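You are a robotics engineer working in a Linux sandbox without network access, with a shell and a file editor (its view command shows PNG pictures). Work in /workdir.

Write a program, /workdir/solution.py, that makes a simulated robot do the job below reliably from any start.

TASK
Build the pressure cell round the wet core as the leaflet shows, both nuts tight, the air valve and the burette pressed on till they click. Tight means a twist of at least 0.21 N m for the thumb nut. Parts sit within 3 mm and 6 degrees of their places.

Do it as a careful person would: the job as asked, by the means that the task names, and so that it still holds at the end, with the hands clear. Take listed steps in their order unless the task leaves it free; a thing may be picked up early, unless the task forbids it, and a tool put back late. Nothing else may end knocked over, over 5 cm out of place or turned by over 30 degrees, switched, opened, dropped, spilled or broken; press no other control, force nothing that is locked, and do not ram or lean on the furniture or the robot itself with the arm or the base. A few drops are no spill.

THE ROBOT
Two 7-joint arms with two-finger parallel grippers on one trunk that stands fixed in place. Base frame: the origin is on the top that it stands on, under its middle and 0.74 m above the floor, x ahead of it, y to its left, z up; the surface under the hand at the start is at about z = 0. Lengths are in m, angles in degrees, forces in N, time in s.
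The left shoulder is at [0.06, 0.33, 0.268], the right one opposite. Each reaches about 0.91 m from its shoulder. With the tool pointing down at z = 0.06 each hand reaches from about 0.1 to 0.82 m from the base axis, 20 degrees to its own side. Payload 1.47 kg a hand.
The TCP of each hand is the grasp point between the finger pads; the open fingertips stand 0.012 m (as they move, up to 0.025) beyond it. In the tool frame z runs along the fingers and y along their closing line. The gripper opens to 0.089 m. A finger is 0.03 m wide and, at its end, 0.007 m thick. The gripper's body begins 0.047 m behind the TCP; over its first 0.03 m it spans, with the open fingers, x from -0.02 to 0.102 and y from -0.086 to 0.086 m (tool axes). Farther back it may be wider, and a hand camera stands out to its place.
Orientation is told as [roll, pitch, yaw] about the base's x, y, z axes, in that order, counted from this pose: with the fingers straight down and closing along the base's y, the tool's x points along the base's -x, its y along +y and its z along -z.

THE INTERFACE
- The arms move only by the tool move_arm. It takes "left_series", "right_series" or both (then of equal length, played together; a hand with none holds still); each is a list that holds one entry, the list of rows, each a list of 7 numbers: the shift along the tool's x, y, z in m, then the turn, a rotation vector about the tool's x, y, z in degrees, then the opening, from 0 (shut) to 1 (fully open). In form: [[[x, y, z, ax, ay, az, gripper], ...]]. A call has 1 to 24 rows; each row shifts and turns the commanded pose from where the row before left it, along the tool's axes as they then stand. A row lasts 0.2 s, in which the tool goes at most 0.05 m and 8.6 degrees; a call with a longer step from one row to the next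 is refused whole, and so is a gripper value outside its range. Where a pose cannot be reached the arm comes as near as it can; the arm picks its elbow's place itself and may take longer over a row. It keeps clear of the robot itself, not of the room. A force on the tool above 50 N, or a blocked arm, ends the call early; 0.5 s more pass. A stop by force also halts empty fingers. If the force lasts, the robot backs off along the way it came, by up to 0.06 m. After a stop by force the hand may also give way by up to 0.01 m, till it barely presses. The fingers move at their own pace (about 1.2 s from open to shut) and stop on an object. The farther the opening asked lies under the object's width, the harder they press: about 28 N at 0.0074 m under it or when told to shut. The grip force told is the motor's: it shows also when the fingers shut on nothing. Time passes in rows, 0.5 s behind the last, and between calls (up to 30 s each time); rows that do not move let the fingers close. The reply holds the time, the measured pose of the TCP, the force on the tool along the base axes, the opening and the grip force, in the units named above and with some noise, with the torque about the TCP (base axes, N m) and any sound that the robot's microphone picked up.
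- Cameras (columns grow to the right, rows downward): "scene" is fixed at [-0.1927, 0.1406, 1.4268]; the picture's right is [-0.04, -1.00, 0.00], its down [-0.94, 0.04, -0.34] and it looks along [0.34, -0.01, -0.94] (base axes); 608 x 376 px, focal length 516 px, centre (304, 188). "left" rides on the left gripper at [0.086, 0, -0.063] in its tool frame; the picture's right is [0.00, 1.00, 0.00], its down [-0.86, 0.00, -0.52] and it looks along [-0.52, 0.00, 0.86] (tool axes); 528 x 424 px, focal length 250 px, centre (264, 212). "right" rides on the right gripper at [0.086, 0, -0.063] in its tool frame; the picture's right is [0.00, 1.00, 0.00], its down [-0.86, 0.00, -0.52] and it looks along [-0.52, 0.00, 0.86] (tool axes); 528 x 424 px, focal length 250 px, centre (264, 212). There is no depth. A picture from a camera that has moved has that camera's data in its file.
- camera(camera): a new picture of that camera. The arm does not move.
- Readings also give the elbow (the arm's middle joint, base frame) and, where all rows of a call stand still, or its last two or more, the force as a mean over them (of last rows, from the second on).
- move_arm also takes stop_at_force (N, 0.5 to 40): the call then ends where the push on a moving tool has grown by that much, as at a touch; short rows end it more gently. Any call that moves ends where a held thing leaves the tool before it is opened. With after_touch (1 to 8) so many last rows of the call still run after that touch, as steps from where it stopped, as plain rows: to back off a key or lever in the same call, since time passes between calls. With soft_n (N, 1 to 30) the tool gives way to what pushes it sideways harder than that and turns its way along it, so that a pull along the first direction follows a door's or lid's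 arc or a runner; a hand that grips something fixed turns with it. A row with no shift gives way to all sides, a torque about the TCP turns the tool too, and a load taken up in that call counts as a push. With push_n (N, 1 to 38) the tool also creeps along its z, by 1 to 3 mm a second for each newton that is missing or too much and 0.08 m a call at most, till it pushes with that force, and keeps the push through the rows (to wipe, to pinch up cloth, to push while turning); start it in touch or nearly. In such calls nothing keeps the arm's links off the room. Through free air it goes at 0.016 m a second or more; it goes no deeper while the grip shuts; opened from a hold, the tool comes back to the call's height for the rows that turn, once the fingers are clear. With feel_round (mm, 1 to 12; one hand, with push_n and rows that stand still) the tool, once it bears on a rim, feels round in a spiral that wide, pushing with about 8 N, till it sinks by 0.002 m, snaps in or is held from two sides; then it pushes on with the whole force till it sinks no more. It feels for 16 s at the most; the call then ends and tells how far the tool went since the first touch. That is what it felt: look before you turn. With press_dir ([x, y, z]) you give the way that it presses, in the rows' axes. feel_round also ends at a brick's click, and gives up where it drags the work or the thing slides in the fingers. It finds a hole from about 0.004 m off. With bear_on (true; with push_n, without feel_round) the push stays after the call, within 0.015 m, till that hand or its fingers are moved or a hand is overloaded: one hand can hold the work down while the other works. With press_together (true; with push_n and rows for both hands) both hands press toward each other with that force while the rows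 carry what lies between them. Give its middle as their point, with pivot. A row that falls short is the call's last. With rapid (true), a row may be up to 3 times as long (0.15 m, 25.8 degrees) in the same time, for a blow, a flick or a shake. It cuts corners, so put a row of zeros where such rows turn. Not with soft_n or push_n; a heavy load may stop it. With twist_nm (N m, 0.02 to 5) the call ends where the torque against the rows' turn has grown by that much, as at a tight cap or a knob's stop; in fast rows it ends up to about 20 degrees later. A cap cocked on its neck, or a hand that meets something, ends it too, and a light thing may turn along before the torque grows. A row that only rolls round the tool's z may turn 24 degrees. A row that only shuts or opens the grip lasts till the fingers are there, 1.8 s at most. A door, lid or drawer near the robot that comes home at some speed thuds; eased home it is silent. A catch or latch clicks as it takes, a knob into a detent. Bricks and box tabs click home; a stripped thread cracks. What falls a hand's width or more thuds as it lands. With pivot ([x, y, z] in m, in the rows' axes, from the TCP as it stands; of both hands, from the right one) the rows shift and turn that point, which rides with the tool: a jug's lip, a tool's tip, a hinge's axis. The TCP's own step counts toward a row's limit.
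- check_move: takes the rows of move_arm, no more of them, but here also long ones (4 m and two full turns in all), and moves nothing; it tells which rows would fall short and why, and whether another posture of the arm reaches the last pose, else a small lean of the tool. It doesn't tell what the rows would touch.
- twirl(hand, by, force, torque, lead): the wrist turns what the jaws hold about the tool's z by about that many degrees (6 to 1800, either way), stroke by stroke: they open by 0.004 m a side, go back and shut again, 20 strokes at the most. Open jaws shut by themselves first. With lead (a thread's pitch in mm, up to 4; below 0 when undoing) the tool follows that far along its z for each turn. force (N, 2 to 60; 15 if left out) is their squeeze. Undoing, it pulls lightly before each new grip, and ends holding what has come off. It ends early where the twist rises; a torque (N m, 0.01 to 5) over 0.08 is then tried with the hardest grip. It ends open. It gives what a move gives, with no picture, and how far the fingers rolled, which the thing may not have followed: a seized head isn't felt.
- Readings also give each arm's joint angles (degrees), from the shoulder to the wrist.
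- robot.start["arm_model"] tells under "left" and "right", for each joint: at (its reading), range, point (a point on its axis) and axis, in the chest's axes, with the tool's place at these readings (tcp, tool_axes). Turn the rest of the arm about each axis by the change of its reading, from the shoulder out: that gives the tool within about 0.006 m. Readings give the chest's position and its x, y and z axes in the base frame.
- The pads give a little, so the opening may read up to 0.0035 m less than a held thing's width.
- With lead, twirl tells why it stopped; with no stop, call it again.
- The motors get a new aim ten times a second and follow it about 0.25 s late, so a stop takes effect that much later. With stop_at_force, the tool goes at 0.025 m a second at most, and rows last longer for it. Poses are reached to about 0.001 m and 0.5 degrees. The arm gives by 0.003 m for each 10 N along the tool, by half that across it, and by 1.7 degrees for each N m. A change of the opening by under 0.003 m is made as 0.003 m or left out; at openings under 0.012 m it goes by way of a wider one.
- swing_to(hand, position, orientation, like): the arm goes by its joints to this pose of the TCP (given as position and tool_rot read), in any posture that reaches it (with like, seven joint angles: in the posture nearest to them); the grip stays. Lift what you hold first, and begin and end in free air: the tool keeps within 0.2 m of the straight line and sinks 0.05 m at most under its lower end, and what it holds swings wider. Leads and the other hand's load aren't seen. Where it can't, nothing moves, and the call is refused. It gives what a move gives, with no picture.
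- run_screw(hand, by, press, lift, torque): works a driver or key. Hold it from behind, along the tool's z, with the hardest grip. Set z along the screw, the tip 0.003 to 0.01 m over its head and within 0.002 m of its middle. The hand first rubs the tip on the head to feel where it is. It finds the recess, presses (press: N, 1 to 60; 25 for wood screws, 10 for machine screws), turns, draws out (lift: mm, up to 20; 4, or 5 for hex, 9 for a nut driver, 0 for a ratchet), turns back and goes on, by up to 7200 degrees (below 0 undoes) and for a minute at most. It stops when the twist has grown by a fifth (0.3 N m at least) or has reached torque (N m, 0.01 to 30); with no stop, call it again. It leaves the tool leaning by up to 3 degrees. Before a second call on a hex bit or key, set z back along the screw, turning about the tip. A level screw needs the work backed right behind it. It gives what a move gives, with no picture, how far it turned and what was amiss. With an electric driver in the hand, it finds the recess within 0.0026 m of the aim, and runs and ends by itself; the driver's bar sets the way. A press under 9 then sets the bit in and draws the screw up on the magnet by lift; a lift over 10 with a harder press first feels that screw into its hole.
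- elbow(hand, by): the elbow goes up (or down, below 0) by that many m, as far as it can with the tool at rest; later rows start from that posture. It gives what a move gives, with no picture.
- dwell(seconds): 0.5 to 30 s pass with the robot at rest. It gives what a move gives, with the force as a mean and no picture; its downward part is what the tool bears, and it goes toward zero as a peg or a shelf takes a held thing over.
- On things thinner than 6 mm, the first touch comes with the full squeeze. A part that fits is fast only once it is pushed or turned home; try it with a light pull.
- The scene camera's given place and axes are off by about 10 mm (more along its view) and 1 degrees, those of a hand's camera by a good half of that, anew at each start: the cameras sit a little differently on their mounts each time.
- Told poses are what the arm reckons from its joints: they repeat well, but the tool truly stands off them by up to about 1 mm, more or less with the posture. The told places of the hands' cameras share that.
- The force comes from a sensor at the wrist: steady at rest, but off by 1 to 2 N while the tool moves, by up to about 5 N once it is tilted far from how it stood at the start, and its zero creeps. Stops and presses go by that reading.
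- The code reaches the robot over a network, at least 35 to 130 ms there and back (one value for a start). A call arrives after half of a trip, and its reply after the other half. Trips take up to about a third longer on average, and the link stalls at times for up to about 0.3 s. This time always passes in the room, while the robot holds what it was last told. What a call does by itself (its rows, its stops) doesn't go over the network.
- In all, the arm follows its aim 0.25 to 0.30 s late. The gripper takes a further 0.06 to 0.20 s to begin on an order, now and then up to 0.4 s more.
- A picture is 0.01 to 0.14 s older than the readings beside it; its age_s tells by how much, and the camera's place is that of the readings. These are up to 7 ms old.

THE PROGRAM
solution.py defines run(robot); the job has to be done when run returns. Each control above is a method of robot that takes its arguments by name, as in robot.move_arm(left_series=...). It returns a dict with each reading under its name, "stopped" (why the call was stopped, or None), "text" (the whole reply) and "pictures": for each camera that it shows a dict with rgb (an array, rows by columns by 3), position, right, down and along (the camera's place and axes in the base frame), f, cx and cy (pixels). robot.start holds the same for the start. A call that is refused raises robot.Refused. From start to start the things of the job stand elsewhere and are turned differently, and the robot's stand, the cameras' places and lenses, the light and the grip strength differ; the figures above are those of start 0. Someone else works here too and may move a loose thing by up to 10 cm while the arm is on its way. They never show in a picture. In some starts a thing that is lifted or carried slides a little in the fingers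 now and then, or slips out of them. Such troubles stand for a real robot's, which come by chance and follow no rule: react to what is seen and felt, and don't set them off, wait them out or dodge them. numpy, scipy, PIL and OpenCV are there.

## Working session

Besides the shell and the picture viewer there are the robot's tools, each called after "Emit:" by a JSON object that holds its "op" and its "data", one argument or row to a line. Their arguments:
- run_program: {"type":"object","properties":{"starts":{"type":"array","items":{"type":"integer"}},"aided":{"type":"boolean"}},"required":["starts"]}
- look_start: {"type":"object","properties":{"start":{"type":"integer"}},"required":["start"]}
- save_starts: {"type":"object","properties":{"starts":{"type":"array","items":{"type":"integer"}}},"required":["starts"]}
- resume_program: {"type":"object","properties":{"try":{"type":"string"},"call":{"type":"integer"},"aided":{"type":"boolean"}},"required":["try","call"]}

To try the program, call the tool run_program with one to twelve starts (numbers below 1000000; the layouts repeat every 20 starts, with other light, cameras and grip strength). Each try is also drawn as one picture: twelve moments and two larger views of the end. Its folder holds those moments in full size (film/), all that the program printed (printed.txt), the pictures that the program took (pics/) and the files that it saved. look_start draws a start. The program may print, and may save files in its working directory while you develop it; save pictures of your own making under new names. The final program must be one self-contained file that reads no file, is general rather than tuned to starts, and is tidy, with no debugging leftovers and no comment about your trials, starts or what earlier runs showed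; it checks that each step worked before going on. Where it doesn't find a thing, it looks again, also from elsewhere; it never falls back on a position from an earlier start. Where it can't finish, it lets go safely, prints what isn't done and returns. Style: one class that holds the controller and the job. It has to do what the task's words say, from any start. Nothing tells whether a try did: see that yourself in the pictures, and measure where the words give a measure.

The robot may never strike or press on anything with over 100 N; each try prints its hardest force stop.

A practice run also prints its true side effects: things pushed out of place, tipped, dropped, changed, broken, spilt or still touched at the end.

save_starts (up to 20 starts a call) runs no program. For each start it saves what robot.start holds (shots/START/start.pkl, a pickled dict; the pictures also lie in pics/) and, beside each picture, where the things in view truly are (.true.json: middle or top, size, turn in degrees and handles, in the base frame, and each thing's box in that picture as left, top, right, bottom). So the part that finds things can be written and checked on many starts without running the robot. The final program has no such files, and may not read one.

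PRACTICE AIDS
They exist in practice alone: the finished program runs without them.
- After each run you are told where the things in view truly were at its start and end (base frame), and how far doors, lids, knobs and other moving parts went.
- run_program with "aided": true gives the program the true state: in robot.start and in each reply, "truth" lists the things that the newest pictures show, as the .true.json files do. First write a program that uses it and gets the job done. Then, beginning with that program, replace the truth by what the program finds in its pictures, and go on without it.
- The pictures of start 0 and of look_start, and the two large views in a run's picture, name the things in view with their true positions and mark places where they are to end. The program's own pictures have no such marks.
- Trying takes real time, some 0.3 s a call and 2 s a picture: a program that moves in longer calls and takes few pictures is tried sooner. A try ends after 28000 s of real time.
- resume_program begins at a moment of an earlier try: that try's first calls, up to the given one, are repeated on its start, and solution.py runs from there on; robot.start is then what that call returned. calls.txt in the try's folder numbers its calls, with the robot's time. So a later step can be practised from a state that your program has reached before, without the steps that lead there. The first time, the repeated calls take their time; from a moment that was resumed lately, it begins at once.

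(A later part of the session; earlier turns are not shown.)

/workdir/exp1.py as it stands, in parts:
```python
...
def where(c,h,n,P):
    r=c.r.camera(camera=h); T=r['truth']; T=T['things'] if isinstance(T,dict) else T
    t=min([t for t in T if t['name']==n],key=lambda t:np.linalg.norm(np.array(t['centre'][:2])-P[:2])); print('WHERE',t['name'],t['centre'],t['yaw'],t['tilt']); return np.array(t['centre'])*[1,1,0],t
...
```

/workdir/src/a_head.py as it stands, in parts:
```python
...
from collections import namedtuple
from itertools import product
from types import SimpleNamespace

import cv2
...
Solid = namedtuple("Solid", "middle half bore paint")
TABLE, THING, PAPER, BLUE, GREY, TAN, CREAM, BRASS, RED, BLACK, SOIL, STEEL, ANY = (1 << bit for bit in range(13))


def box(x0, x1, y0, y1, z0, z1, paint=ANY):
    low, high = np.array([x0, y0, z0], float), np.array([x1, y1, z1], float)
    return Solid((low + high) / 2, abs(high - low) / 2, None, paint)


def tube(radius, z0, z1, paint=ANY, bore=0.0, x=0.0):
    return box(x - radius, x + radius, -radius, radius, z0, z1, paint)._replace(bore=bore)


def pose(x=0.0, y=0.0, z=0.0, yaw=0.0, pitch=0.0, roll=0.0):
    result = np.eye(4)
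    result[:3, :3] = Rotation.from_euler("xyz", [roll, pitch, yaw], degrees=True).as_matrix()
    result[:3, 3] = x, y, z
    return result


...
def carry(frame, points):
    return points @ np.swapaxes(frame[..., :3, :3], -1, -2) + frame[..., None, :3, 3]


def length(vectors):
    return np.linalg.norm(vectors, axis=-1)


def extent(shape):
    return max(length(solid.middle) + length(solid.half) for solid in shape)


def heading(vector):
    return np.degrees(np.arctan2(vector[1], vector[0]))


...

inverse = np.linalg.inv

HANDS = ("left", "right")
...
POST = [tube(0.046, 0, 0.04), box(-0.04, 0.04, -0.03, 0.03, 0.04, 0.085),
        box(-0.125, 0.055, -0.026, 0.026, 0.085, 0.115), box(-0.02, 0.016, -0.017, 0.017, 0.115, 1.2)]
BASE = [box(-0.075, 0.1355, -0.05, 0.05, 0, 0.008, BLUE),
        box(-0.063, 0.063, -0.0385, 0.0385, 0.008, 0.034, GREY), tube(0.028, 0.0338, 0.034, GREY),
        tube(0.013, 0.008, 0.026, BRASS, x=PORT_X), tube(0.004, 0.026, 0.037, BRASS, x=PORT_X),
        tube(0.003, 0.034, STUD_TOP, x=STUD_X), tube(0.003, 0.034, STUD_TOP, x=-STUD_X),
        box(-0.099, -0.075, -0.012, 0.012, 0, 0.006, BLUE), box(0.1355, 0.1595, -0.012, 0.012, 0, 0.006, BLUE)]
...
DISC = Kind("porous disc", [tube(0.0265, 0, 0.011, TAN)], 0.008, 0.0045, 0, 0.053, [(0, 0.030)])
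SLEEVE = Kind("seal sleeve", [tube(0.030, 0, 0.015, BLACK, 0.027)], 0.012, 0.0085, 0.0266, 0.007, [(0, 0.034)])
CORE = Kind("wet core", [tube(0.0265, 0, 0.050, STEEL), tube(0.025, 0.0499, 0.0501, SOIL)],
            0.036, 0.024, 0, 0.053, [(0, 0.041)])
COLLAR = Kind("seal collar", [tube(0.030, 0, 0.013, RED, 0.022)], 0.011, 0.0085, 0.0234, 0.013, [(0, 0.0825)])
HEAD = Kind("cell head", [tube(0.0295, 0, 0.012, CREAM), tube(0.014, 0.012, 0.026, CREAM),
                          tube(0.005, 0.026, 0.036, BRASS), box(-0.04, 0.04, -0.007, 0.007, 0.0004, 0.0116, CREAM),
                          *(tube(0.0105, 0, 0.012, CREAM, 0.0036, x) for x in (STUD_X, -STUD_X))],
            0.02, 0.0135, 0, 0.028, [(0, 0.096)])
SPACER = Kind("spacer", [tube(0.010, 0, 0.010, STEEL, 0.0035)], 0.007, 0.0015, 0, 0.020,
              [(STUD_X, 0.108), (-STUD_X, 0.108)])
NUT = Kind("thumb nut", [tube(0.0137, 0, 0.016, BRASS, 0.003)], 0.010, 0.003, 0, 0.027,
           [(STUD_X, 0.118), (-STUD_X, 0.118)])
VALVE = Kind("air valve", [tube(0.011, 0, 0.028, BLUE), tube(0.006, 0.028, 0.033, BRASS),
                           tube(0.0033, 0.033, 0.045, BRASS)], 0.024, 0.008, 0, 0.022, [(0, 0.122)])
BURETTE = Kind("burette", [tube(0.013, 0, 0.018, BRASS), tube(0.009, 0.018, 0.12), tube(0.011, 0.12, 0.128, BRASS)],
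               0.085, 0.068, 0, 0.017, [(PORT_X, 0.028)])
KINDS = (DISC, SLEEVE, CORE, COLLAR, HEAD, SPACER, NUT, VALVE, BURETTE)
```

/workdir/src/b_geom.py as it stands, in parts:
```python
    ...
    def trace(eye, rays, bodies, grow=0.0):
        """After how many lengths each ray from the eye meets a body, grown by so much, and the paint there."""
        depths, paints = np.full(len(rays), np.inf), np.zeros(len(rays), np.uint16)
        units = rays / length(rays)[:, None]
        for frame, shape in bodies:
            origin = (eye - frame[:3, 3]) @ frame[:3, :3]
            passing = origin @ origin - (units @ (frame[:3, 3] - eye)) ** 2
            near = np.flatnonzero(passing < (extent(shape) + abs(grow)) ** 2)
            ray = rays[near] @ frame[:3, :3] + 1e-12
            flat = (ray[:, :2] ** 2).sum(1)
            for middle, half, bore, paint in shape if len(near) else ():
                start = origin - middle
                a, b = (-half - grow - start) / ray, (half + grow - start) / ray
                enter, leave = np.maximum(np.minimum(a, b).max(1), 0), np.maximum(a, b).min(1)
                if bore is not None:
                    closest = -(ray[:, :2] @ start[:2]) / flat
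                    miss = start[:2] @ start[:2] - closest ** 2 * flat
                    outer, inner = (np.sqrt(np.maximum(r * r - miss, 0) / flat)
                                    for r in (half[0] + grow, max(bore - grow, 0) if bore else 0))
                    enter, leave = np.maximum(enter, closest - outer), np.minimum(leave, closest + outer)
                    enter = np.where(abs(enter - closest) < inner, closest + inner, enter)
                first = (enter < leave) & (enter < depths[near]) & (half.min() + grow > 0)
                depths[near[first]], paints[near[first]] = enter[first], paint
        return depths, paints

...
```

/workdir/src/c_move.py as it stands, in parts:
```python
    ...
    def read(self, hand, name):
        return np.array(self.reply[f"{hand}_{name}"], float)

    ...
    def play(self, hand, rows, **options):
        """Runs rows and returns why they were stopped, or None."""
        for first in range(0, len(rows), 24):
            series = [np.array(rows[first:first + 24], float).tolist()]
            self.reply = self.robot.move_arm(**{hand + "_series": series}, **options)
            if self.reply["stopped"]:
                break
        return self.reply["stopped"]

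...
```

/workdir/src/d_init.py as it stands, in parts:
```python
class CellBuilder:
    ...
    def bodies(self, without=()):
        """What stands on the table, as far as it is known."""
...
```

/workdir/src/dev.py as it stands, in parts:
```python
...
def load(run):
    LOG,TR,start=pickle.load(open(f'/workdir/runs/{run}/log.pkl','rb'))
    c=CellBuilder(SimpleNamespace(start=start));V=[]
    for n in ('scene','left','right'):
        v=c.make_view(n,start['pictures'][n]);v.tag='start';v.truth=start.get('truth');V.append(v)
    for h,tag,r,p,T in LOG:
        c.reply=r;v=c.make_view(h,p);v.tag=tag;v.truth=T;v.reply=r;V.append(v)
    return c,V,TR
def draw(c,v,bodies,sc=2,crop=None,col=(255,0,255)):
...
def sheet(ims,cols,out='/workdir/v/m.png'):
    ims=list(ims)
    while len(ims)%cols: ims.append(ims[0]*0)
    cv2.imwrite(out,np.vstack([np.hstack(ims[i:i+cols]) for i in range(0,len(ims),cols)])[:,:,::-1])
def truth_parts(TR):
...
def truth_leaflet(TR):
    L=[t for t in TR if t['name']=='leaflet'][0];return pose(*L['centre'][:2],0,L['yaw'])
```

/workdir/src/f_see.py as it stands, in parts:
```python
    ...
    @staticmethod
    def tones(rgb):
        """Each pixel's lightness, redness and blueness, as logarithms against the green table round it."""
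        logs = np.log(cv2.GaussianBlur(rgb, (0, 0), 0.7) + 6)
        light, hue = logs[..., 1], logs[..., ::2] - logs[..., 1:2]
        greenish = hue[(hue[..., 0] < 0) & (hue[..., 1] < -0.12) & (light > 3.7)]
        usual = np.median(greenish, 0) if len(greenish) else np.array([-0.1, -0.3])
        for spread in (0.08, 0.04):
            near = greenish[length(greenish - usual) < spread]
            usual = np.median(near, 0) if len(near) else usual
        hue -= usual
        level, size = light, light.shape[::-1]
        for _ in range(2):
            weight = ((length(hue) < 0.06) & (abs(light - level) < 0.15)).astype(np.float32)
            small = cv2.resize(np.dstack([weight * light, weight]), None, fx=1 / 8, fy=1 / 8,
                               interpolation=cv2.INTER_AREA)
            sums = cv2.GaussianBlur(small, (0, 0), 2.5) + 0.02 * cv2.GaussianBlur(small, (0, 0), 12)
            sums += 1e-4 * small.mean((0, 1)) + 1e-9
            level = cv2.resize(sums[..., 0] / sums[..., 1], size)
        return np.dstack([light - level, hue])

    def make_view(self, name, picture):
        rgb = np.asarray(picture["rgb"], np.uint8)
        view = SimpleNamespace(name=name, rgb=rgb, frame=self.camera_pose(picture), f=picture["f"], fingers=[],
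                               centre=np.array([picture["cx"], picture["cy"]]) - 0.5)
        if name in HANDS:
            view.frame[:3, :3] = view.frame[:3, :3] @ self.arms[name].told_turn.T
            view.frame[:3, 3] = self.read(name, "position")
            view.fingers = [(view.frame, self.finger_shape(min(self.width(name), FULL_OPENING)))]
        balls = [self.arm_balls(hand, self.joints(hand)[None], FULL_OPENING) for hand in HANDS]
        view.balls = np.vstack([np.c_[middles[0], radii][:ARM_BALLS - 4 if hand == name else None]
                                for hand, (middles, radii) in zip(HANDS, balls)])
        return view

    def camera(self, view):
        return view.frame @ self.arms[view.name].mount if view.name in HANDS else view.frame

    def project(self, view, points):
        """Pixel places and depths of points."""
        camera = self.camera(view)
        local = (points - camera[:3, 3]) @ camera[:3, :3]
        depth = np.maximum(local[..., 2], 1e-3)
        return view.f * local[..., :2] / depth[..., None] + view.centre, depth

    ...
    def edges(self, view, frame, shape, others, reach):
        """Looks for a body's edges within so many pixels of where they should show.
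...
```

View /workdir/v/m.png

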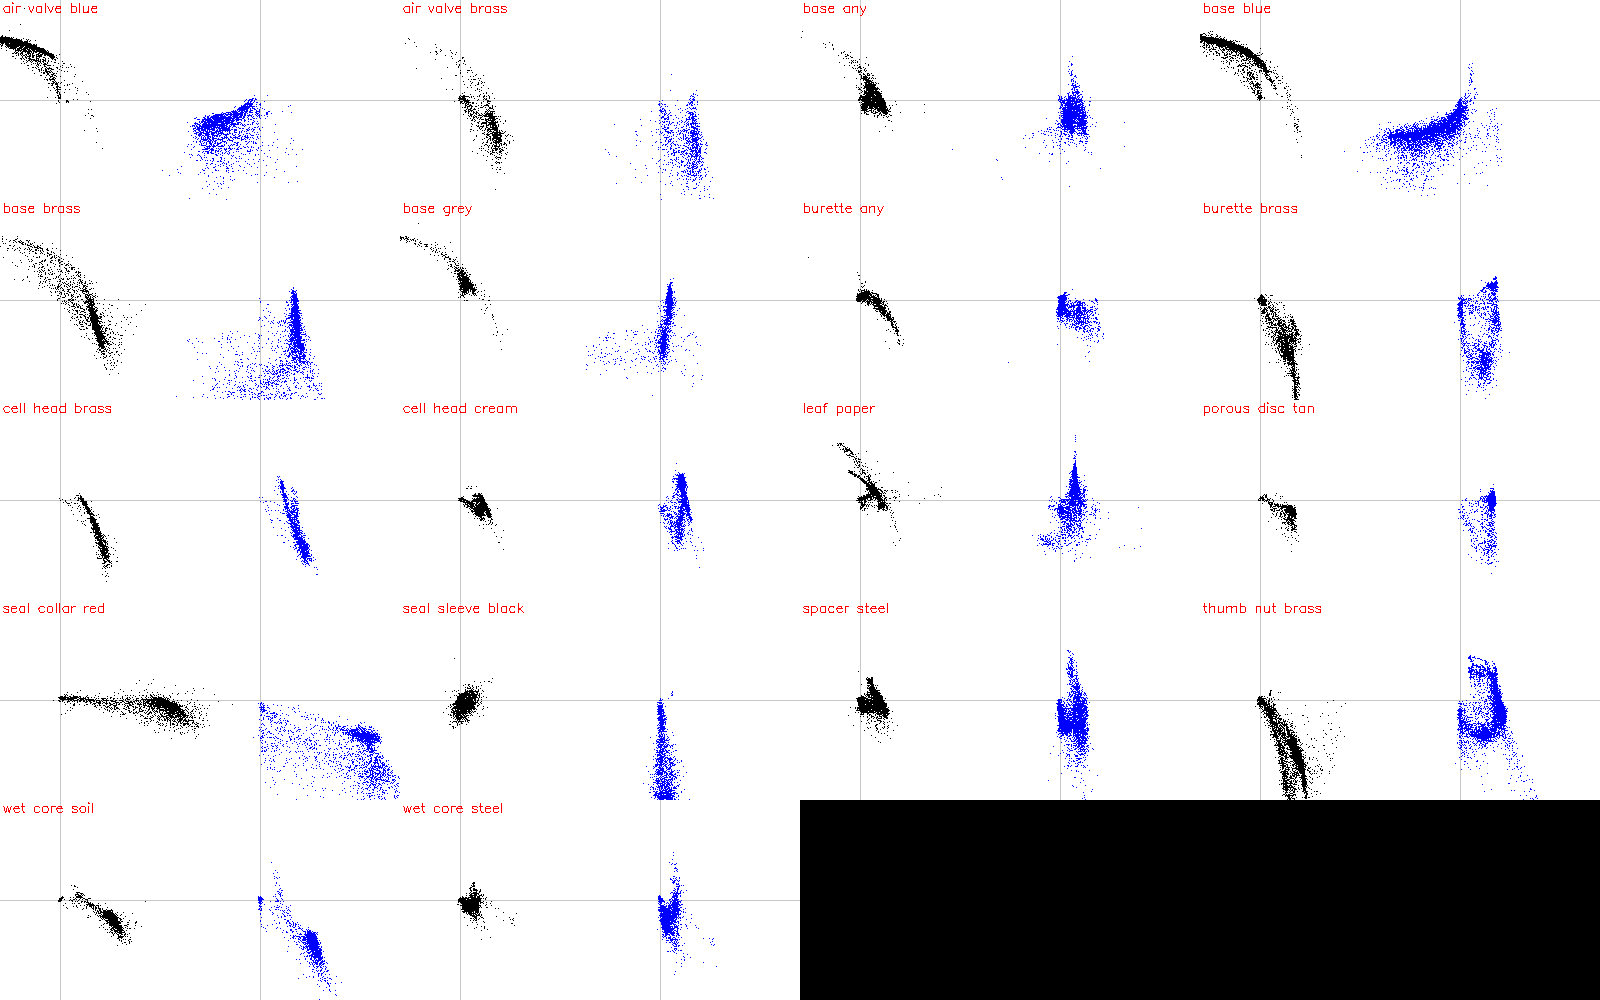

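```bash
cd /workdir/src; python - <<'E'
s=open('a_head.py').read()
s=s.replace('''TABLE, THING, PAPER, BLUE, GREY, TAN, CREAM, BRASS, RED, BLACK, SOIL, STEEL, ANY = (1 << bit for bit in range(13))
''','''
# A pixel carries one bit for each paint that it may show. The ranges are those of
# its lightness, redness and blueness, as logarithms against the green table.
TABLE, PAPER, BLUE, GREY, TAN, CREAM, BRASS, RED, BLACK, SOIL, STEEL, ANY = (1 << bit for bit in range(12))
TONES = {PAPER: ((-0.3, 2), (0.08, 0.22), (0.06, 0.24)), BLUE: ((-3, 2), (-2, 0.12), (0.38, 3)),
         GREY: ((-1.5, 0.6), (0, 0.15), (0.1, 0.32)), TAN: ((-1.1, 0.5), (0.25, 0.42), (-0.34, -0.08)),
         CREAM: ((-0.8, 2), (0.13, 0.31), (-0.22, 0.1)), BRASS: ((-2, 2), (0.05, 0.55), (-3, -0.28)),
         RED: ((-3, 1), (0.68, 3), (-0.6, 0.3)), BLACK: ((-4, -0.65), (-0.2, 0.22), (-0.35, 0.3)),
         SOIL: ((-2, -0.3), (0.42, 0.7), (-0.55, -0.1)), STEEL: ((-1.4, 2), (0.05, 0.3), (-0.28, 0.32))}
CELL = 0.004
GROUND = np.stack(np.meshgrid(np.arange(-0.2, 1.0, CELL), np.arange(-0.6, 0.8, CELL), 0), -1)[:, :, 0]
''')
open('a_head.py','w').write(s)
s=open('f_see.py').read()
s=s.replace('''    def tones(rgb):
        """Each pixel's lightness, redness and blueness, as logarithms against the green table round it."""
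        logs = np.log(cv2.GaussianBlur(rgb, (0, 0), 0.7) + 6)
''','''    def paints(rgb):
        """The paints that each pixel may show."""
        logs = np.log(cv2.GaussianBlur(rgb.astype(np.float32), (0, 0), 0.7) + 6)
''').replace('''        return np.dstack([light - level, hue])
''','''        tones = np.dstack([light - level, hue])
        result = np.where((length(hue) < 0.065) & (abs(tones[..., 0]) < 0.45), TABLE, ANY)
        for paint, ranges in TONES.items():
            result += paint * ((cv2.inRange(tones, *np.transpose(ranges)) > 0) & (result != TABLE))
        return result.astype(np.uint16)
''').replace('''centre=np.array([picture["cx"], picture["cy"]]) - 0.5)''','''centre=np.array([picture["cx"], picture["cy"]]) - 0.5, paints=self.paints(rgb))''')
open('f_see.py','w').write(s)
E
cat > g_find.py <<'E'

    # ------------------------------------------------------------- finding

    def uncovered(self, view, bodies):
        """A picture's paints, with nought where the robot or one of these bodies shows."""
        cover = np.zeros(view.paints.shape, np.uint8)
        angles = np.arange(12) * np.pi / 6
        ring = np.c_[np.cos(angles), np.sin(angles), 0 * angles]
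        rims = np.vstack([ring + [0, 0, 1], ring - [0, 0, 1]])
        corners, globe = np.array(list(product((-1, 1), repeat=3))), np.vstack([ring, 0.7 * rims])
        clouds = [ball[:3] + 1.1 * ball[3] * np.vstack([globe, np.eye(3)[2], -np.eye(3)[2]]) for ball in view.balls]
        clouds += [carry(frame, middle + (half + 0.0015) * (corners if bore is None else rims))
                   for frame, shape in bodies + view.fingers + [(np.eye(4), POST)] for middle, half, bore, _ in shape]
        for cloud in clouds:
            pixels, depths = self.project(view, cloud)
            pixels = pixels[depths > 0.005]
            if len(pixels) > 2:
                cv2.fillConvexPoly(cover, cv2.convexHull(np.round(pixels).astype(np.int32)), 1)
        return view.paints * (cover == 0)

    def sample(self, view, paints, points):
        pixels, depths = self.project(view, points)
        pixels[depths < 0.01] = -1
        return cv2.remap(paints, pixels.astype(np.float32), None, cv2.INTER_NEAREST)

    def table_map(self):
        """The cells of the ground where the table has been seen, and their convex hull."""
        seen = np.zeros(GROUND.shape[:2], np.uint8)
        for view in self.views:
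            shown = self.sample(view, view.paints, GROUND) == TABLE
            seen |= cv2.morphologyEx(shown.astype(np.uint8), cv2.MORPH_OPEN, np.ones((5, 5)))
        count, labels, stats, _ = cv2.connectedComponentsWithStats(seen)
        large = [label for label in range(1, count) if stats[label, 4] * CELL ** 2 > 0.01]
        seen = np.isin(labels, large).astype(np.uint8)
        return seen, cv2.convexHull(cv2.findNonZero(seen))

    def spots(self, sights, shape, region):
        """Places in a region of the ground where the paints of a shape gather, the likeliest first."""
        wanted = sum({solid.paint for solid in shape} - {ANY})
        hits = looks = 0
        for view, paints in sights:
            shown = self.sample(view, paints, GROUND + [0, 0, 0.008])
            hits, looks = hits + (shown & wanted > 0), looks + (shown > 0)
        share = (hits / (looks + 0.3)).astype(np.float32) ** 1.5
        spread = 0.7 * length(shape[0].half[:2]) / CELL
        gathered = cv2.GaussianBlur(share, (0, 0), spread) - cv2.GaussianBlur(share, (0, 0), 2 * spread)
        peaks = (gathered == cv2.dilate(gathered, np.ones((7, 7)))) & (gathered > 0.003) & region
        return GROUND[peaks][np.argsort(-gathered[peaks])]

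    def match(self, sights, frame, shape, span):
        """Slides a body over the table by up to a span; returns its best score, from 0 to 1, and that pose.

        The score asks for the body's paints within its outline and for the table round it.
        """
        steps = np.linspace(-span, span, 9)
        shifts = np.array(list(product(steps, steps, [0])))
        corners = np.array([solid.middle + sign * solid.half for solid in shape for sign in (-1, 1)])
        middle = carry(frame, (corners.max(0) + corners.min(0))[None] / 2)[0]
        radius = 0.6 * length(np.ptp(corners, axis=0)) + 0.003
        lattice = np.array(list(product(np.linspace(-radius, radius, 40), repeat=2)))
        sums = np.zeros((2, 2, len(shifts)))
        for view, paints in sights:
            eye = self.camera(view)[:3, 3]
            rays = middle - eye + lattice @ np.linalg.svd((middle - eye)[None])[2][1:]
            depths, wanted = self.trace(eye, rays, [(frame, shape)])
            body = (wanted > 0).reshape(40, 40).astype(np.uint8)
            gap = cv2.distanceTransform(1 - body, cv2.DIST_L2, 3).ravel() * radius / 20
            blur = 1.5 * length(middle - eye) / view.f
            inside, band = (wanted > 0) & (wanted < ANY), (gap > blur) & (gap < blur + 0.003 + radius / 10)
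            points = eye + rays * np.where(inside, depths, 1)[:, None]
            for total, chosen, paint in zip(sums, (inside, band), (wanted[inside], TABLE)):
                if chosen.any():
                    shown = self.sample(view, paints, points[chosen] + shifts[:, None])
                    total += (shown & paint > 0).mean(1), (shown > 0).mean(1)
        scores = np.prod(sums[:, 0] / (sums[:, 1] + 0.15), 0)
        return scores.max(), pose(*shifts[scores.argmax()]) @ frame

    def search(self, views, shape, rests, region, known, tries=4):
        """The best score and pose for a shape that lies in one of its resting poses in a region."""
        sights = [(view, self.uncovered(view, known)) for view in views]
        size, best = length(shape[0].half[:2]), (0.0, None)
        for spot in self.spots(sights, shape, region)[:tries]:
            ranks = [length(self.camera(view)[:3, 3] - spot) + (self.sample(view, paints, spot[None, None]).item() == 0)
                     for view, paints in sights]
            near = [sights[i] for i in np.argsort(ranks)[:5]]
            found = max((self.match(near, pose(*spot) @ rest, shape, 0.003 + 0.35 * size) for rest in rests), key=first)
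            for turn in (8, 4):
                found = max((self.match(near, turned(found[1], yaw), shape, 0.0005 * turn)
                             for yaw in ((0, -turn, turn) if len(rests) > 1 else (0,))), key=first)
            best = max(best, found, key=first)
            self.debug.append((spot, found[0]))
        return best
E
python - <<'E'
s=open('/workdir/src/a_head.py').read()
s=s.replace('''inverse = np.linalg.inv
''','''def turned(frame, yaw):
    """A pose turned about the upright through its origin."""
    return pose(*frame[:3, 3], yaw) @ pose(*-frame[:3, 3]) @ frame


inverse, first = np.linalg.inv, itemgetter(0)
''').replace('from itertools import product\n','from itertools import product\nfrom operator import itemgetter\n')
open('/workdir/src/a_head.py','w').write(s)
s=open('/workdir/src/b_geom.py').read()
s=s.replace('first = (enter','hit = (enter').replace('depths[near[first]], paints[near[first]] = enter[first]','depths[near[hit]], paints[near[hit]] = enter[hit]')
open('/workdir/src/b_geom.py','w').write(s)
s=open('/workdir/src/c_move.py').read()
s=s.replace('for first in range(0, len(rows), 24)','for at in range(0, len(rows), 24)').replace('rows[first:first + 24]','rows[at:at + 24]')
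open('/workdir/src/c_move.py','w').write(s)
E
cat > t5.py <<'E'
from dev import *
cal=pickle.load(open('cal.pkl','rb'))
for s in map(int,sys.argv[1:]):
    c,V,TR=load(f'017_start{s}');B,M=cal[s];c.debug=[]
    c.views=[v for v in V[1:] if v.tag in('start','survey')];t=time.time()
    seen,hull=c.table_map();region=cv2.fillConvexPoly(0*seen,hull,1)>0
    c.leaflet=truth_leaflet(TR)
    sc,F=c.search(c.views,BASE,[pose(yaw=y)@pose(-0.03) for y in range(0,360,20)],region,c.bodies(),2)
    print(s,'base',round(sc,2),((inverse(B)@F)[:2,3]*1000).round(),round(heading((inverse(B)@F)[:2,0])),[round(d[1],2) for d in c.debug],round(time.time()-t,1))
    for h in HANDS:c.arms[h].mount=M[h]
    c.base=B;c.views=[v for v in V[1:] if v.tag in('start','survey','cal')];tp=truth_parts(TR)
    for k in (HEAD,CORE,DISC,COLLAR,SLEEVE,VALVE,BURETTE,NUT,NUT,SPACER,SPACER):
        rests=[pose(yaw=y) for y in range(0,180,20)] if k is HEAD else [pose(0,0,0.011,y,90)@pose(z=-0.014) for y in range(0,360,24)] if k is VALVE else [pose()]
        t=time.time();c.debug=[];sc,F=c.search(c.views,k.shape,rests,region,c.bodies())
        if F is None: print('   ',k.name,'NONE');continue
        c.parts.append(SimpleNamespace(kind=k,shape=k.shape,pose=F))
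        p=min((p for p in tp if p.kind is k),key=lambda p:length((p.pose-F)[:2,3]))
        print(f'   {k.name:12} {sc:.2f} err {length((p.pose-F)[:2,3])*1000:.1f}',[float(round(d[1],2)) for d in c.debug],round(time.time()-t,1))
E
python t5.py 40 41 49
```

```text
40 base 0.69 [ 0. -2.] 0 [np.float64(0.69), np.float64(0.16)] 0.8
   cell head    0.73 err 2.5 [0.73, 0.26, 0.04, 0.08] 0.8
   wet core     0.74 err 2.9 [0.74, 0.03, 0.24, 0.11] 0.3
   porous disc  0.75 err 3.6 [0.75, 0.06, 0.01, 0.02] 0.3
   seal collar  0.62 err 6.9 [0.62] 0.2
   seal sleeve  0.69 err 5.0 [0.69, 0.16, 0.22, 0.36] 0.3
   air valve    0.72 err 2.6 [0.16, 0.72, 0.12, 0.11] 1.4
   burette      0.72 err 199.2 [0.72, 0.37, 0.14, 0.63] 0.3
   thumb nut    0.57 err 3.2 [0.57, 0.19, 0.33, 0.07] 0.3
   thumb nut    0.33 err 119.1 [0.19, 0.33, 0.07, 0.2] 0.3
   spacer       0.67 err 6.4 [0.67, 0.56, 0.57, 0.48] 0.4
   spacer       0.57 err 3.6 [0.56, 0.57, 0.48, 0.24] 0.3
41 base 0.61 [-3. -4.] -1 [np.float64(0.61), np.float64(0.09)] 0.7
   cell head    0.77 err 1.5 [0.77, 0.07, 0.05, 0.11] 0.8
   wet core     0.76 err 1.8 [0.76, 0.27, 0.24, 0.29] 0.3
   porous disc  0.81 err 3.0 [0.81, 0.07, 0.01] 0.2
   seal collar  0.59 err 2.5 [0.59] 0.2
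   seal sleeve  0.79 err 2.8 [0.23, 0.79, 0.15, 0.15] 0.2
   air valve    0.67 err 1.5 [0.16, 0.13, 0.67, 0.14] 1.1
   burette      0.68 err 3.5 [0.6, 0.28, 0.68, 0.23] 0.2
   thumb nut    0.78 err 2.0 [0.75, 0.78, 0.0, 0.0] 0.3
   thumb nut    0.75 err 2.6 [0.75, 0.0, 0.0] 0.2
   spacer       0.72 err 3.8 [0.72, 0.34, 0.0, 0.33] 0.3
   spacer       0.54 err 1.8 [0.34, 0.0, 0.33, 0.54] 0.3
49 base 0.53 [-2. -1.] -1 [np.float64(0.53), np.float64(0.16)] 0.7
   cell head    0.72 err 1.1 [0.72, 0.32, 0.05, 0.05] 0.8
   wet core     0.73 err 2.5 [0.73, 0.4, 0.0, 0.22] 0.3
   porous disc  0.75 err 2.5 [0.75, 0.03, 0.05, 0.01] 0.3
   seal collar  0.53 err 2.2 [0.53] 0.2
   seal sleeve  0.64 err 1.5 [0.64, 0.15, 0.15, 0.07] 0.3
   air valve    0.68 err 1.6 [0.16, 0.15, 0.68, 0.15] 1.1
   burette      0.71 err 1.9 [0.36, 0.33, 0.71, 0.27] 0.2
   thumb nut    0.82 err 2.2 [0.82, 0.81, 0.0] 0.3
   thumb nut    0.81 err 2.2 [0.81, 0.0] 0.2
   spacer       0.85 err 2.5 [0.83, 0.85, 0.5, 0.43] 0.3
   spacer       0.83 err 3.6 [0.83, 0.5, 0.43, 0.2] 0.3
```

```bash
cd /workdir/src; cat > t6.py <<'E'
from dev import *
cal=pickle.load(open('cal.pkl','rb'));ims={}
for s in map(int,sys.argv[1:]):
    c,V,TR=load(f'017_start{s}');B,M=cal[s]
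    for h in HANDS:c.arms[h].mount=M[h]
    c.base=B;out=[]
    for v in V:
        if not v.tag.startswith('look'): continue
        T=v.truth;T=T['things'] if isinstance(T,dict) else T
        tp=truth_parts(T);p=min((p for p in tp if p.kind.name==v.tag[5:]),key=lambda p:length((p.pose-v.frame)[:2,3]))
        sl=[0.005,0.005,0,0,0,0.1*(p.kind is HEAD)] if p.kind is not VALVE else [0,0.005,0.005,0.1,0,0]
        F,sh=c.fit(p.pose,p.shape,[v],sl,(6,4,3,2,2),[(q.pose,q.shape) for q in tp if q is not p]+[(B,BASE)])
        out.append(f'{p.kind.name[-6:]} {v.name[0]} {((F-p.pose)[:2,3]*1000).round(1)} {sh:.2f}')
        z={'spacer':6,'thumb nut':5,'cell head':2,'burette':2,'air valve':3}.get(p.kind.name,3)
        ims.setdefault(s,{})[p.kind.name]=draw(c,v,[(F,p.shape)],z,(320,320))
    print(s,*out,sep=' | ')
sheet([ims[s].get(k.name,np.zeros((320,320,3),np.uint8)) for s in list(ims)[:2] for k in KINDS+(DISC,)],5)
E
python t6.py 40 43 42 44 45 46 47 48 49 41
```

```text
40 | s disc r [-1.1  2.2] 0.88 | sleeve l [ 0.5 -1.6] 0.68 | t core l [ 0.6 -1.1] 0.76 | collar l [ 1.9 -1.2] 0.89 | l head l [ 0.7 -1.5] 0.71 | spacer l [ 0.1 -0.3] 0.92 | mb nut l [ 0.5 -1. ] 0.82 | mb nut l [ 0.5 -0.8] 0.78 |  valve l [ 0.5 -1.7] 0.92 | urette l [ 1.  -0.8] 0.78
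43 | s disc l [ 0.8 -1.6] 0.80 | sleeve l [ 1.  -0.9] 0.72 | t core l [ 0.2 -0.8] 0.86 | collar l [-0.  -1.2] 0.94 | l head r [-1.4  0.1] 0.80 | spacer r [0.3 0.2] 0.92 | spacer r [ 0.4 -0.3] 0.86 | mb nut r [ 0.8 -0.4] 0.77 | mb nut r [ 0.5 -0.3] 0.81 | urette r [-0.9 -1.5] 0.63
42 | s disc r [-1.5  0.3] 0.79 | sleeve l [ 0.  -0.8] 0.64 | t core l [0.6 0.2] 0.65 | collar l [ 0.1 -0.2] 0.92 | l head l [-0.  -0.3] 0.56 | spacer l [ 0.5 -0.2] 0.77 | spacer r [-1.3 -0. ] 0.92 | mb nut l [0.1 0.8] 0.77 | mb nut r [-0.7 -0.4] 0.74 |  valve l [0.5 0.4] 0.88 | urette l [0.5 0.1] 0.56
44 | s disc r [ 0.1 -0.8] 0.92 | sleeve l [1.1 0.4] 0.69 | t core l [1.  0.5] 0.61 | collar l [0.7 0.3] 0.92 | l head l [-0.1  1.1] 0.76 | spacer l [ 0.8 -1.2] 0.89 | spacer l [ 0.3 -1.6] 0.90 | mb nut l [-0.3 -0.4] 0.83 | mb nut r [ 0.8 -1.3] 0.73 |  valve l [0.3 1. ] 0.90 | urette l [ 0.6 -1.3] 0.71
45 | s disc r [-0.7  1.4] 0.81 | sleeve l [ 1.8 -2. ] 0.61 | t core l [-1.1 -2.9] 0.75 | collar l [ 1.3 -2.2] 0.82 | l head l [ 0.9 -1.6] 0.66 | spacer l [-1.  -1.8] 0.87 | spacer l [-0.7 -1.1] 0.94 | mb nut l [-1.6  0.3] 0.73 |  valve l [ 0.1 -1.9] 0.91 | urette l [-1.5 -0.3] 0.78
46 | s disc l [-0.7  1.2] 0.87 | sleeve l [ 0.2 -0.4] 0.68 | t core l [0.3 0.7] 0.67 | collar l [-0.1  0.2] 0.91 | spacer r [-0.8 -0.5] 0.89 | spacer r [-1.1 -0.7] 0.90 | mb nut r [0.2 0.2] 0.82 | mb nut r [-1.   0.8] 0.83 |  valve r [-1.5  0.1] 0.89 | urette r [ 0.3 -0.3] 0.74
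47 | s disc r [-0.   1.3] 0.89 | sleeve l [-0.7 -1.3] 0.65 | t core l [-0.1 -0.8] 0.72 | collar l [-0.8 -1.3] 0.89 | l head l [ 0.2 -1.3] 0.65 | spacer l [ 0.1 -0.4] 0.89 | spacer r [0.6 1. ] 0.88 | mb nut r [0.8 1. ] 0.78 | mb nut r [1.2 0.6] 0.88 |  valve r [1.9 0.1] 0.88 | urette r [ 0.6 -0.2] 0.69
48 | s disc r [0.3 0.6] 0.78 | sleeve l [-0.3  1. ] 0.41 | t core l [0.7 1.4] 0.68 | collar r [0.1 0.3] 0.92 | l head r [-0.3 -0.2] 0.55 | spacer r [-0.1 -0.3] 0.87 | spacer l [ 1.9 -0.5] 0.79 | mb nut l [1.8 0.1] 0.76
49 | s disc l [ 0.  -0.1] 0.85 | sleeve l [ 0.3 -1. ] 0.65 | t core l [-0.1 -0.3] 0.59 | collar l [-0.9 -0.7] 0.91 | l head l [ 0.4 -0.3] 0.55 | spacer l [0.5 0.1] 0.85 | mb nut l [0.7 0.1] 0.75 | mb nut l [0.4 0.6] 0.61 |  valve l [-0.5 -0.2] 0.89 | urette l [-0.4  0.2] 0.64
41 | s disc l [-0.2  0.1] 0.77 | sleeve l [1.1 0.1] 0.65 | t core l [-0.4 -0.1] 0.72 | collar l [-0. -1.] 0.93 | l head l [-0.  -0.7] 0.72 | spacer l [ 0.5 -0.7] 0.78 | spacer l [ 0.6 -0.6] 0.93 | mb nut l [-0.   0.2] 0.71 | mb nut r [ 1.6 -0.4] 0.79 | urette r [ 0.6 -0.3] 0.75
```

View /workdir/v/m.png

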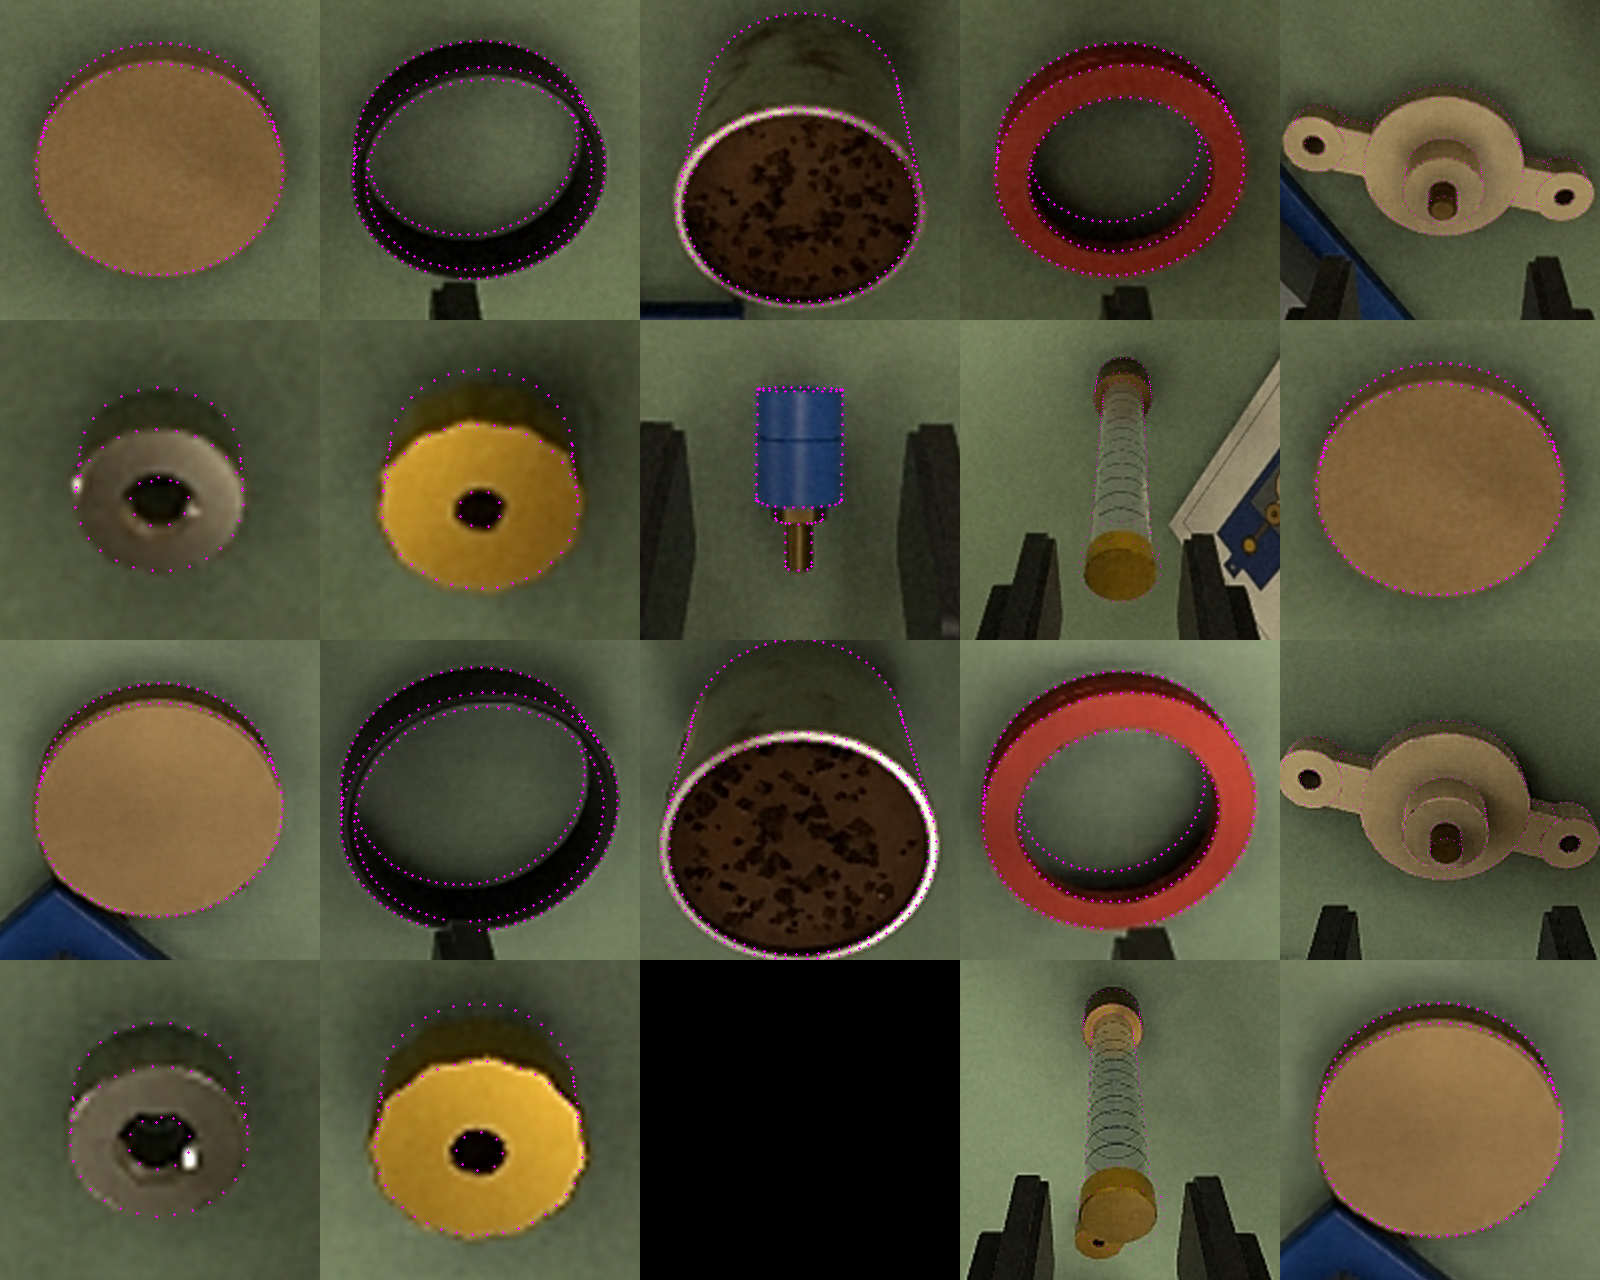

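```bash
cd /workdir/src; cat > t7.py <<'E'
from dev import *
cal=pickle.load(open('cal.pkl','rb'));C={}
for s in range(40,50):
    c,V,TR=load(f'017_start{s}');B,M=cal[s]
    for h in HANDS:c.arms[h].mount=M[h]
    for v in V:
        if not v.tag.startswith('look'): continue
        T=v.truth;T=T['things'] if isinstance(T,dict) else T
        for p in truth_parts(T):
            m=p.pose[:3,3]+[0,0,0.008];u,d=c.project(v,m);e=c.camera(v)[:3,3]-m;el=np.degrees(np.arcsin(e[2]/length(e)));r=extent(p.shape[:1])*v.f/d*1.1
            if (u>r).all() and (u<2*v.centre-r).all() and c.trace(m+e,-e[None],v.fingers,0.008)[0][0]>1:
                n=int(2*r);im=cv2.resize(cv2.getRectSubPix(v.rgb,(n,n),tuple(map(float,u))),(260,260),interpolation=cv2.INTER_CUBIC)
                im=(255*(im/255)**0.6).astype(np.uint8)
                C.setdefault(p.kind.name,[]).append((d*(el+5)**1.2,im))
sheet([im for k in (NUT,SLEEVE,COLLAR,SPACER,HEAD) for _,im in sorted(C[k.name],key=first)[:6]],6)
E
python t7.py
```

```text
(no output)
```

View /workdir/v/m.png

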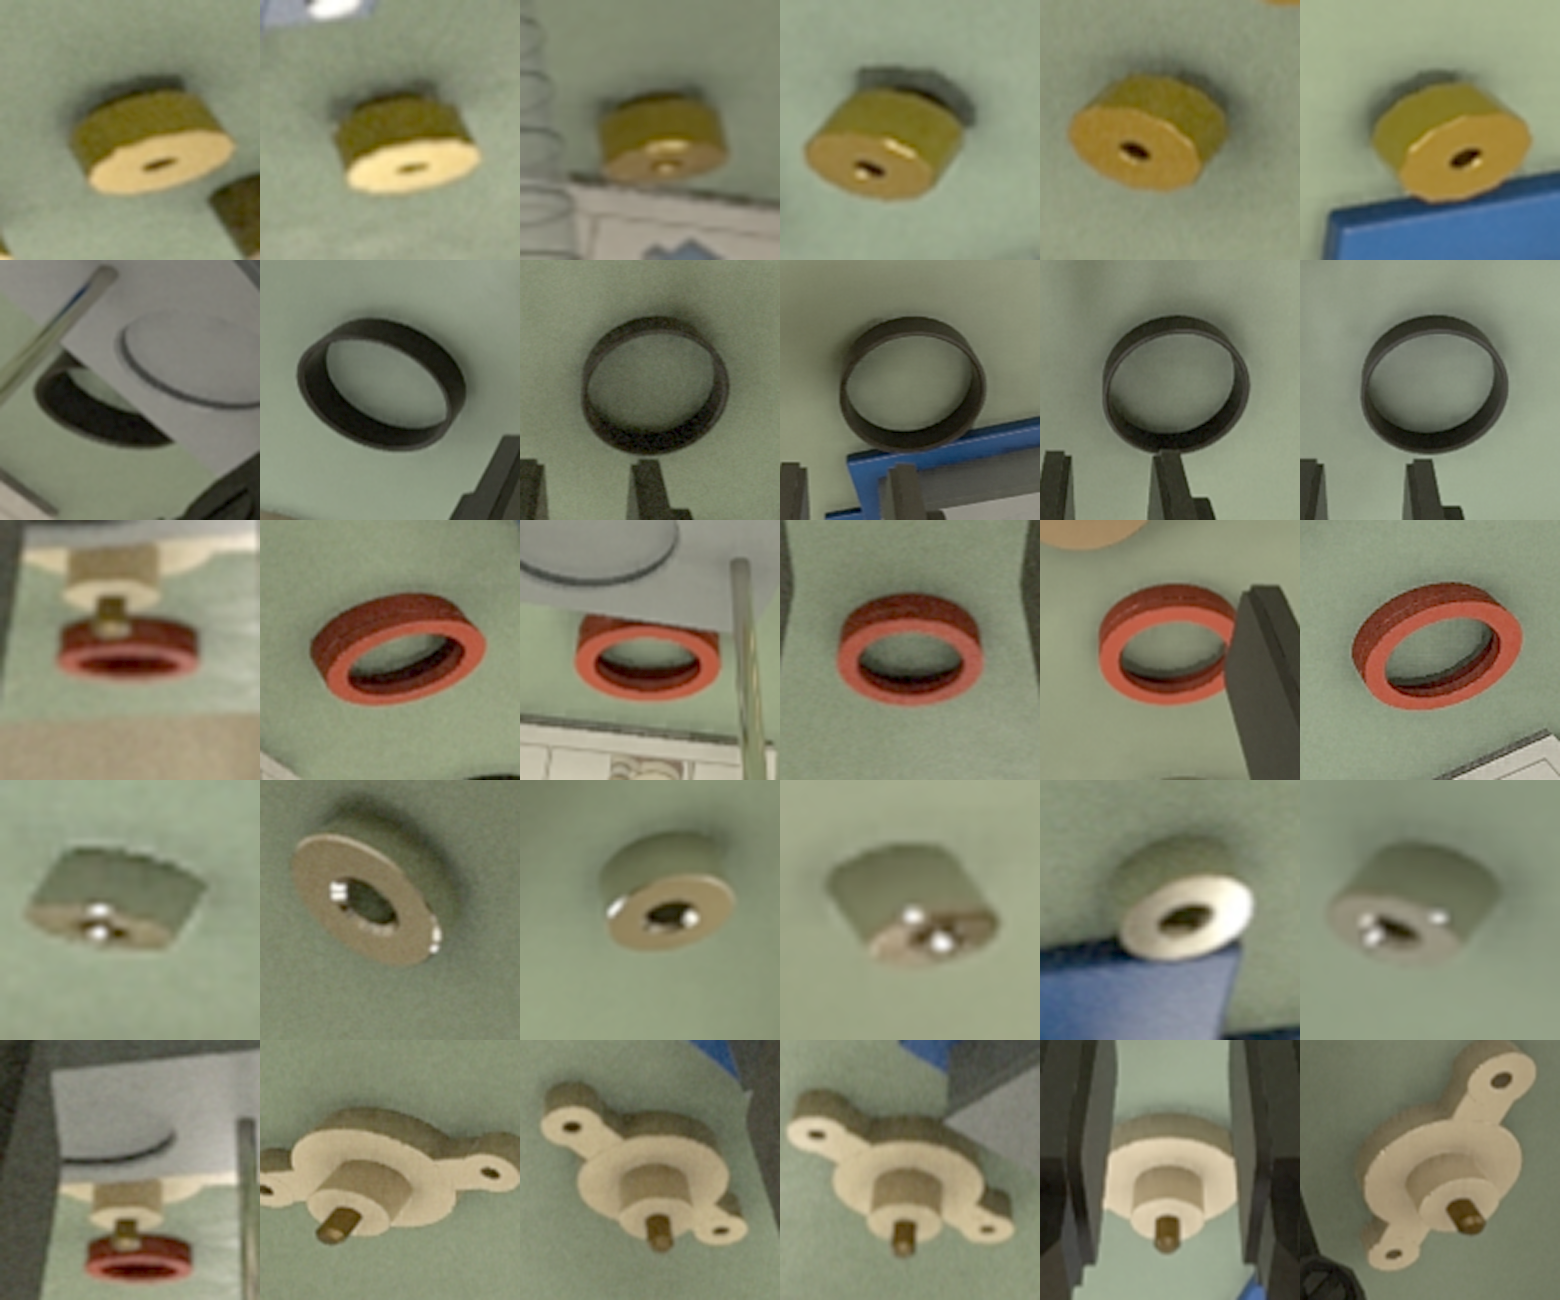

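```bash
cd /workdir/src; cat > t8.py <<'E'
from dev import *
cal=pickle.load(open('cal.pkl','rb'));D={}
SH={
'thumb nut':(lambda p:[tube(p[0],p[1],0.016,BRASS,p[2]),tube(0.007,0,p[1],BRASS)],[0.0137,0.004,0.003]),
'seal sleeve':(lambda p:[tube(p[0],0,p[1],BLACK,p[2])],[0.030,0.015,0.027]),
'seal collar':(lambda p:[tube(p[0],p[1],p[4],RED,p[2]),tube(p[0],0,p[1],RED,p[3])],[0.030,0.008,0.022,0.027,0.013]),
'spacer':(lambda p:[tube(p[0],0,p[1],STEEL,p[2])],[0.010,0.010,0.0038]),
'porous disc':(lambda p:[tube(p[0],0,p[1],TAN)],[0.0265,0.011]),
'wet core':(lambda p:[tube(p[0],0,p[1],STEEL),tube(p[2],p[1]-0.0001,p[1]+0.0001,SOIL)],[0.0265,0.05,0.025]),
'cell head':(lambda p:[tube(p[0],0,p[1]),tube(p[2],p[1],p[3]),tube(p[4],p[3],p[5]),box(-0.04,0.04,-p[6],p[6],0.0004,p[1]-0.0004),*(tube(p[7],0,p[1],CREAM,p[8],x) for x in (p[9],-p[9]))],[0.0295,0.012,0.014,0.026,0.005,0.036,0.007,0.0105,0.0036,0.0475]),
'air valve':(lambda p:[tube(p[0],0,p[1]),tube(p[2],p[1],p[3]),tube(p[4],p[3],p[5])],[0.011,0.028,0.006,0.033,0.0033,0.045]),
'burette':(lambda p:[tube(p[0],0,p[1]),tube(p[2],p[1],p[3]),tube(p[4],p[3],p[5])],[0.013,0.018,0.009,0.12,0.011,0.128]),
'base':(lambda p:[box(-p[0],p[1],-p[2],p[2],0,p[3]),box(-p[4],p[4],-p[5],p[5],p[3],p[6]),tube(p[7],p[6]-0.0002,p[6]),tube(p[8],p[3],p[9],x=p[10]),tube(p[11],p[9],p[12],x=p[10]),tube(p[13],p[6],p[14],x=p[15]),tube(p[13],p[6],p[14],x=-p[15]),box(-p[0]-p[16],-p[0],-p[17],p[17],0,p[18]),box(p[1],p[1]+p[16],-p[17],p[17],0,p[18])],
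 [0.075,0.1355,0.05,0.008,0.063,0.0385,0.034,0.028,0.013,0.026,0.106,0.004,0.037,0.003,0.127,0.0475,0.024,0.012,0.006]),
}
for s in range(40,50):
    c,V,TR=load(f'017_start{s}');B,M=cal[s]
    for h in HANDS:c.arms[h].mount=M[h]
    for v in V:
        v.paints=None
        if v.tag=='cal' and s%2: D.setdefault('base',[]).append([c,v,B,[]])
        if not v.tag.startswith('look'): continue
        T=v.truth;T=T['things'] if isinstance(T,dict) else T
        tp=truth_parts(T)
        for p in tp:
            u,d=c.project(v,p.pose[:3,3])
            if d<0.2 and (u>50).all() and (u<2*v.centre-[50,130]).all(): D.setdefault(p.kind.name,[]).append([c,v,p.pose,[]])
for name in sys.argv[1:]:
    f,p=SH[name];p=np.array(p);obs=D[name][:40]
    sl={'air valve':[0,0.005,0.005,0.1,0,0],'cell head':[0.005,0.005,0,0,0,0.1],'base':[0.003,0.003,0.001,0.003,0.003,0.01]}.get(name,[0.005,0.005,0,0,0,0])
    for it in range(5):
        rows=[];sh=[]
        for o in obs:
            c,v,F,ot=o;o[2],a=c.fit(F,f(p),[v],sl,(5,3,2) if it==0 else (2,));sh.append(a)
        # numeric slope of the offsets with each measure
        def offs(p): return [o[0].edges(o[1],o[2],f(p),[],2.5) for o in obs]
        def score(p): return sum((e[1]*np.exp(-0.5*(e[0]/0.5)**2)).sum() for e in offs(p))/sum(len(e[0]) for e in offs(p))
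        def score(p):
            E=offs(p);return sum((e[1]*np.exp(-0.5*(e[0]/0.5)**2)).sum() for e in E)/sum(len(e[0]) for e in E)
        for i in range(len(p)):
            ds=np.array([-2,-1,0,1,2])*(0.0004 if it<2 else 0.00015);sc=[score(p+np.eye(len(p))[i]*d) for d in ds];p[i]+=ds[np.argmax(sc)]
    print(name,len(obs),(p*1000).round(1),round(np.mean(sh),2),round(max(sc),3),flush=True)
E
(python t8.py 'thumb nut' 'seal sleeve' 'seal collar' spacer 'porous disc' 'wet core' 'cell head' 'air valve' burette > o1.txt &  python t8.py base > o2.txt; wait); cat o1.txt o2.txt
```

```text
thumb nut 33 [14.1  5.5  3.2] 0.93 0.714
seal sleeve 12 [30.2 14.3 28. ] 0.83 0.649
seal collar 10 [30.2  8.4 22.4 28.3 13. ] 0.85 0.678
spacer 27 [10.2  9.7  3.6] 0.87 0.591
porous disc 15 [27.  10.1] 0.91 0.67
wet core 12 [27.  50.4 25. ] 0.78 0.554
cell head 11 [29.9 12.4 14.  26.4  4.8 35.7  6.4 11.3  3.6 47.6] 0.8 0.595
air valve 12 [11.  28.   5.9 33.3  3.4 44.7] 0.86 0.658
burette 12 [ 13.2  19.7   8.7 120.4  12.  127.4] 0.73 0.476
base 40 [ 75.1 135.7  50.    7.8  62.8  38.5  34.   28.4  12.8  27.2 106.1   2.9  37.8   2.8 126.6  47.5  22.8  12.    4.4] 0.93 0.749
```

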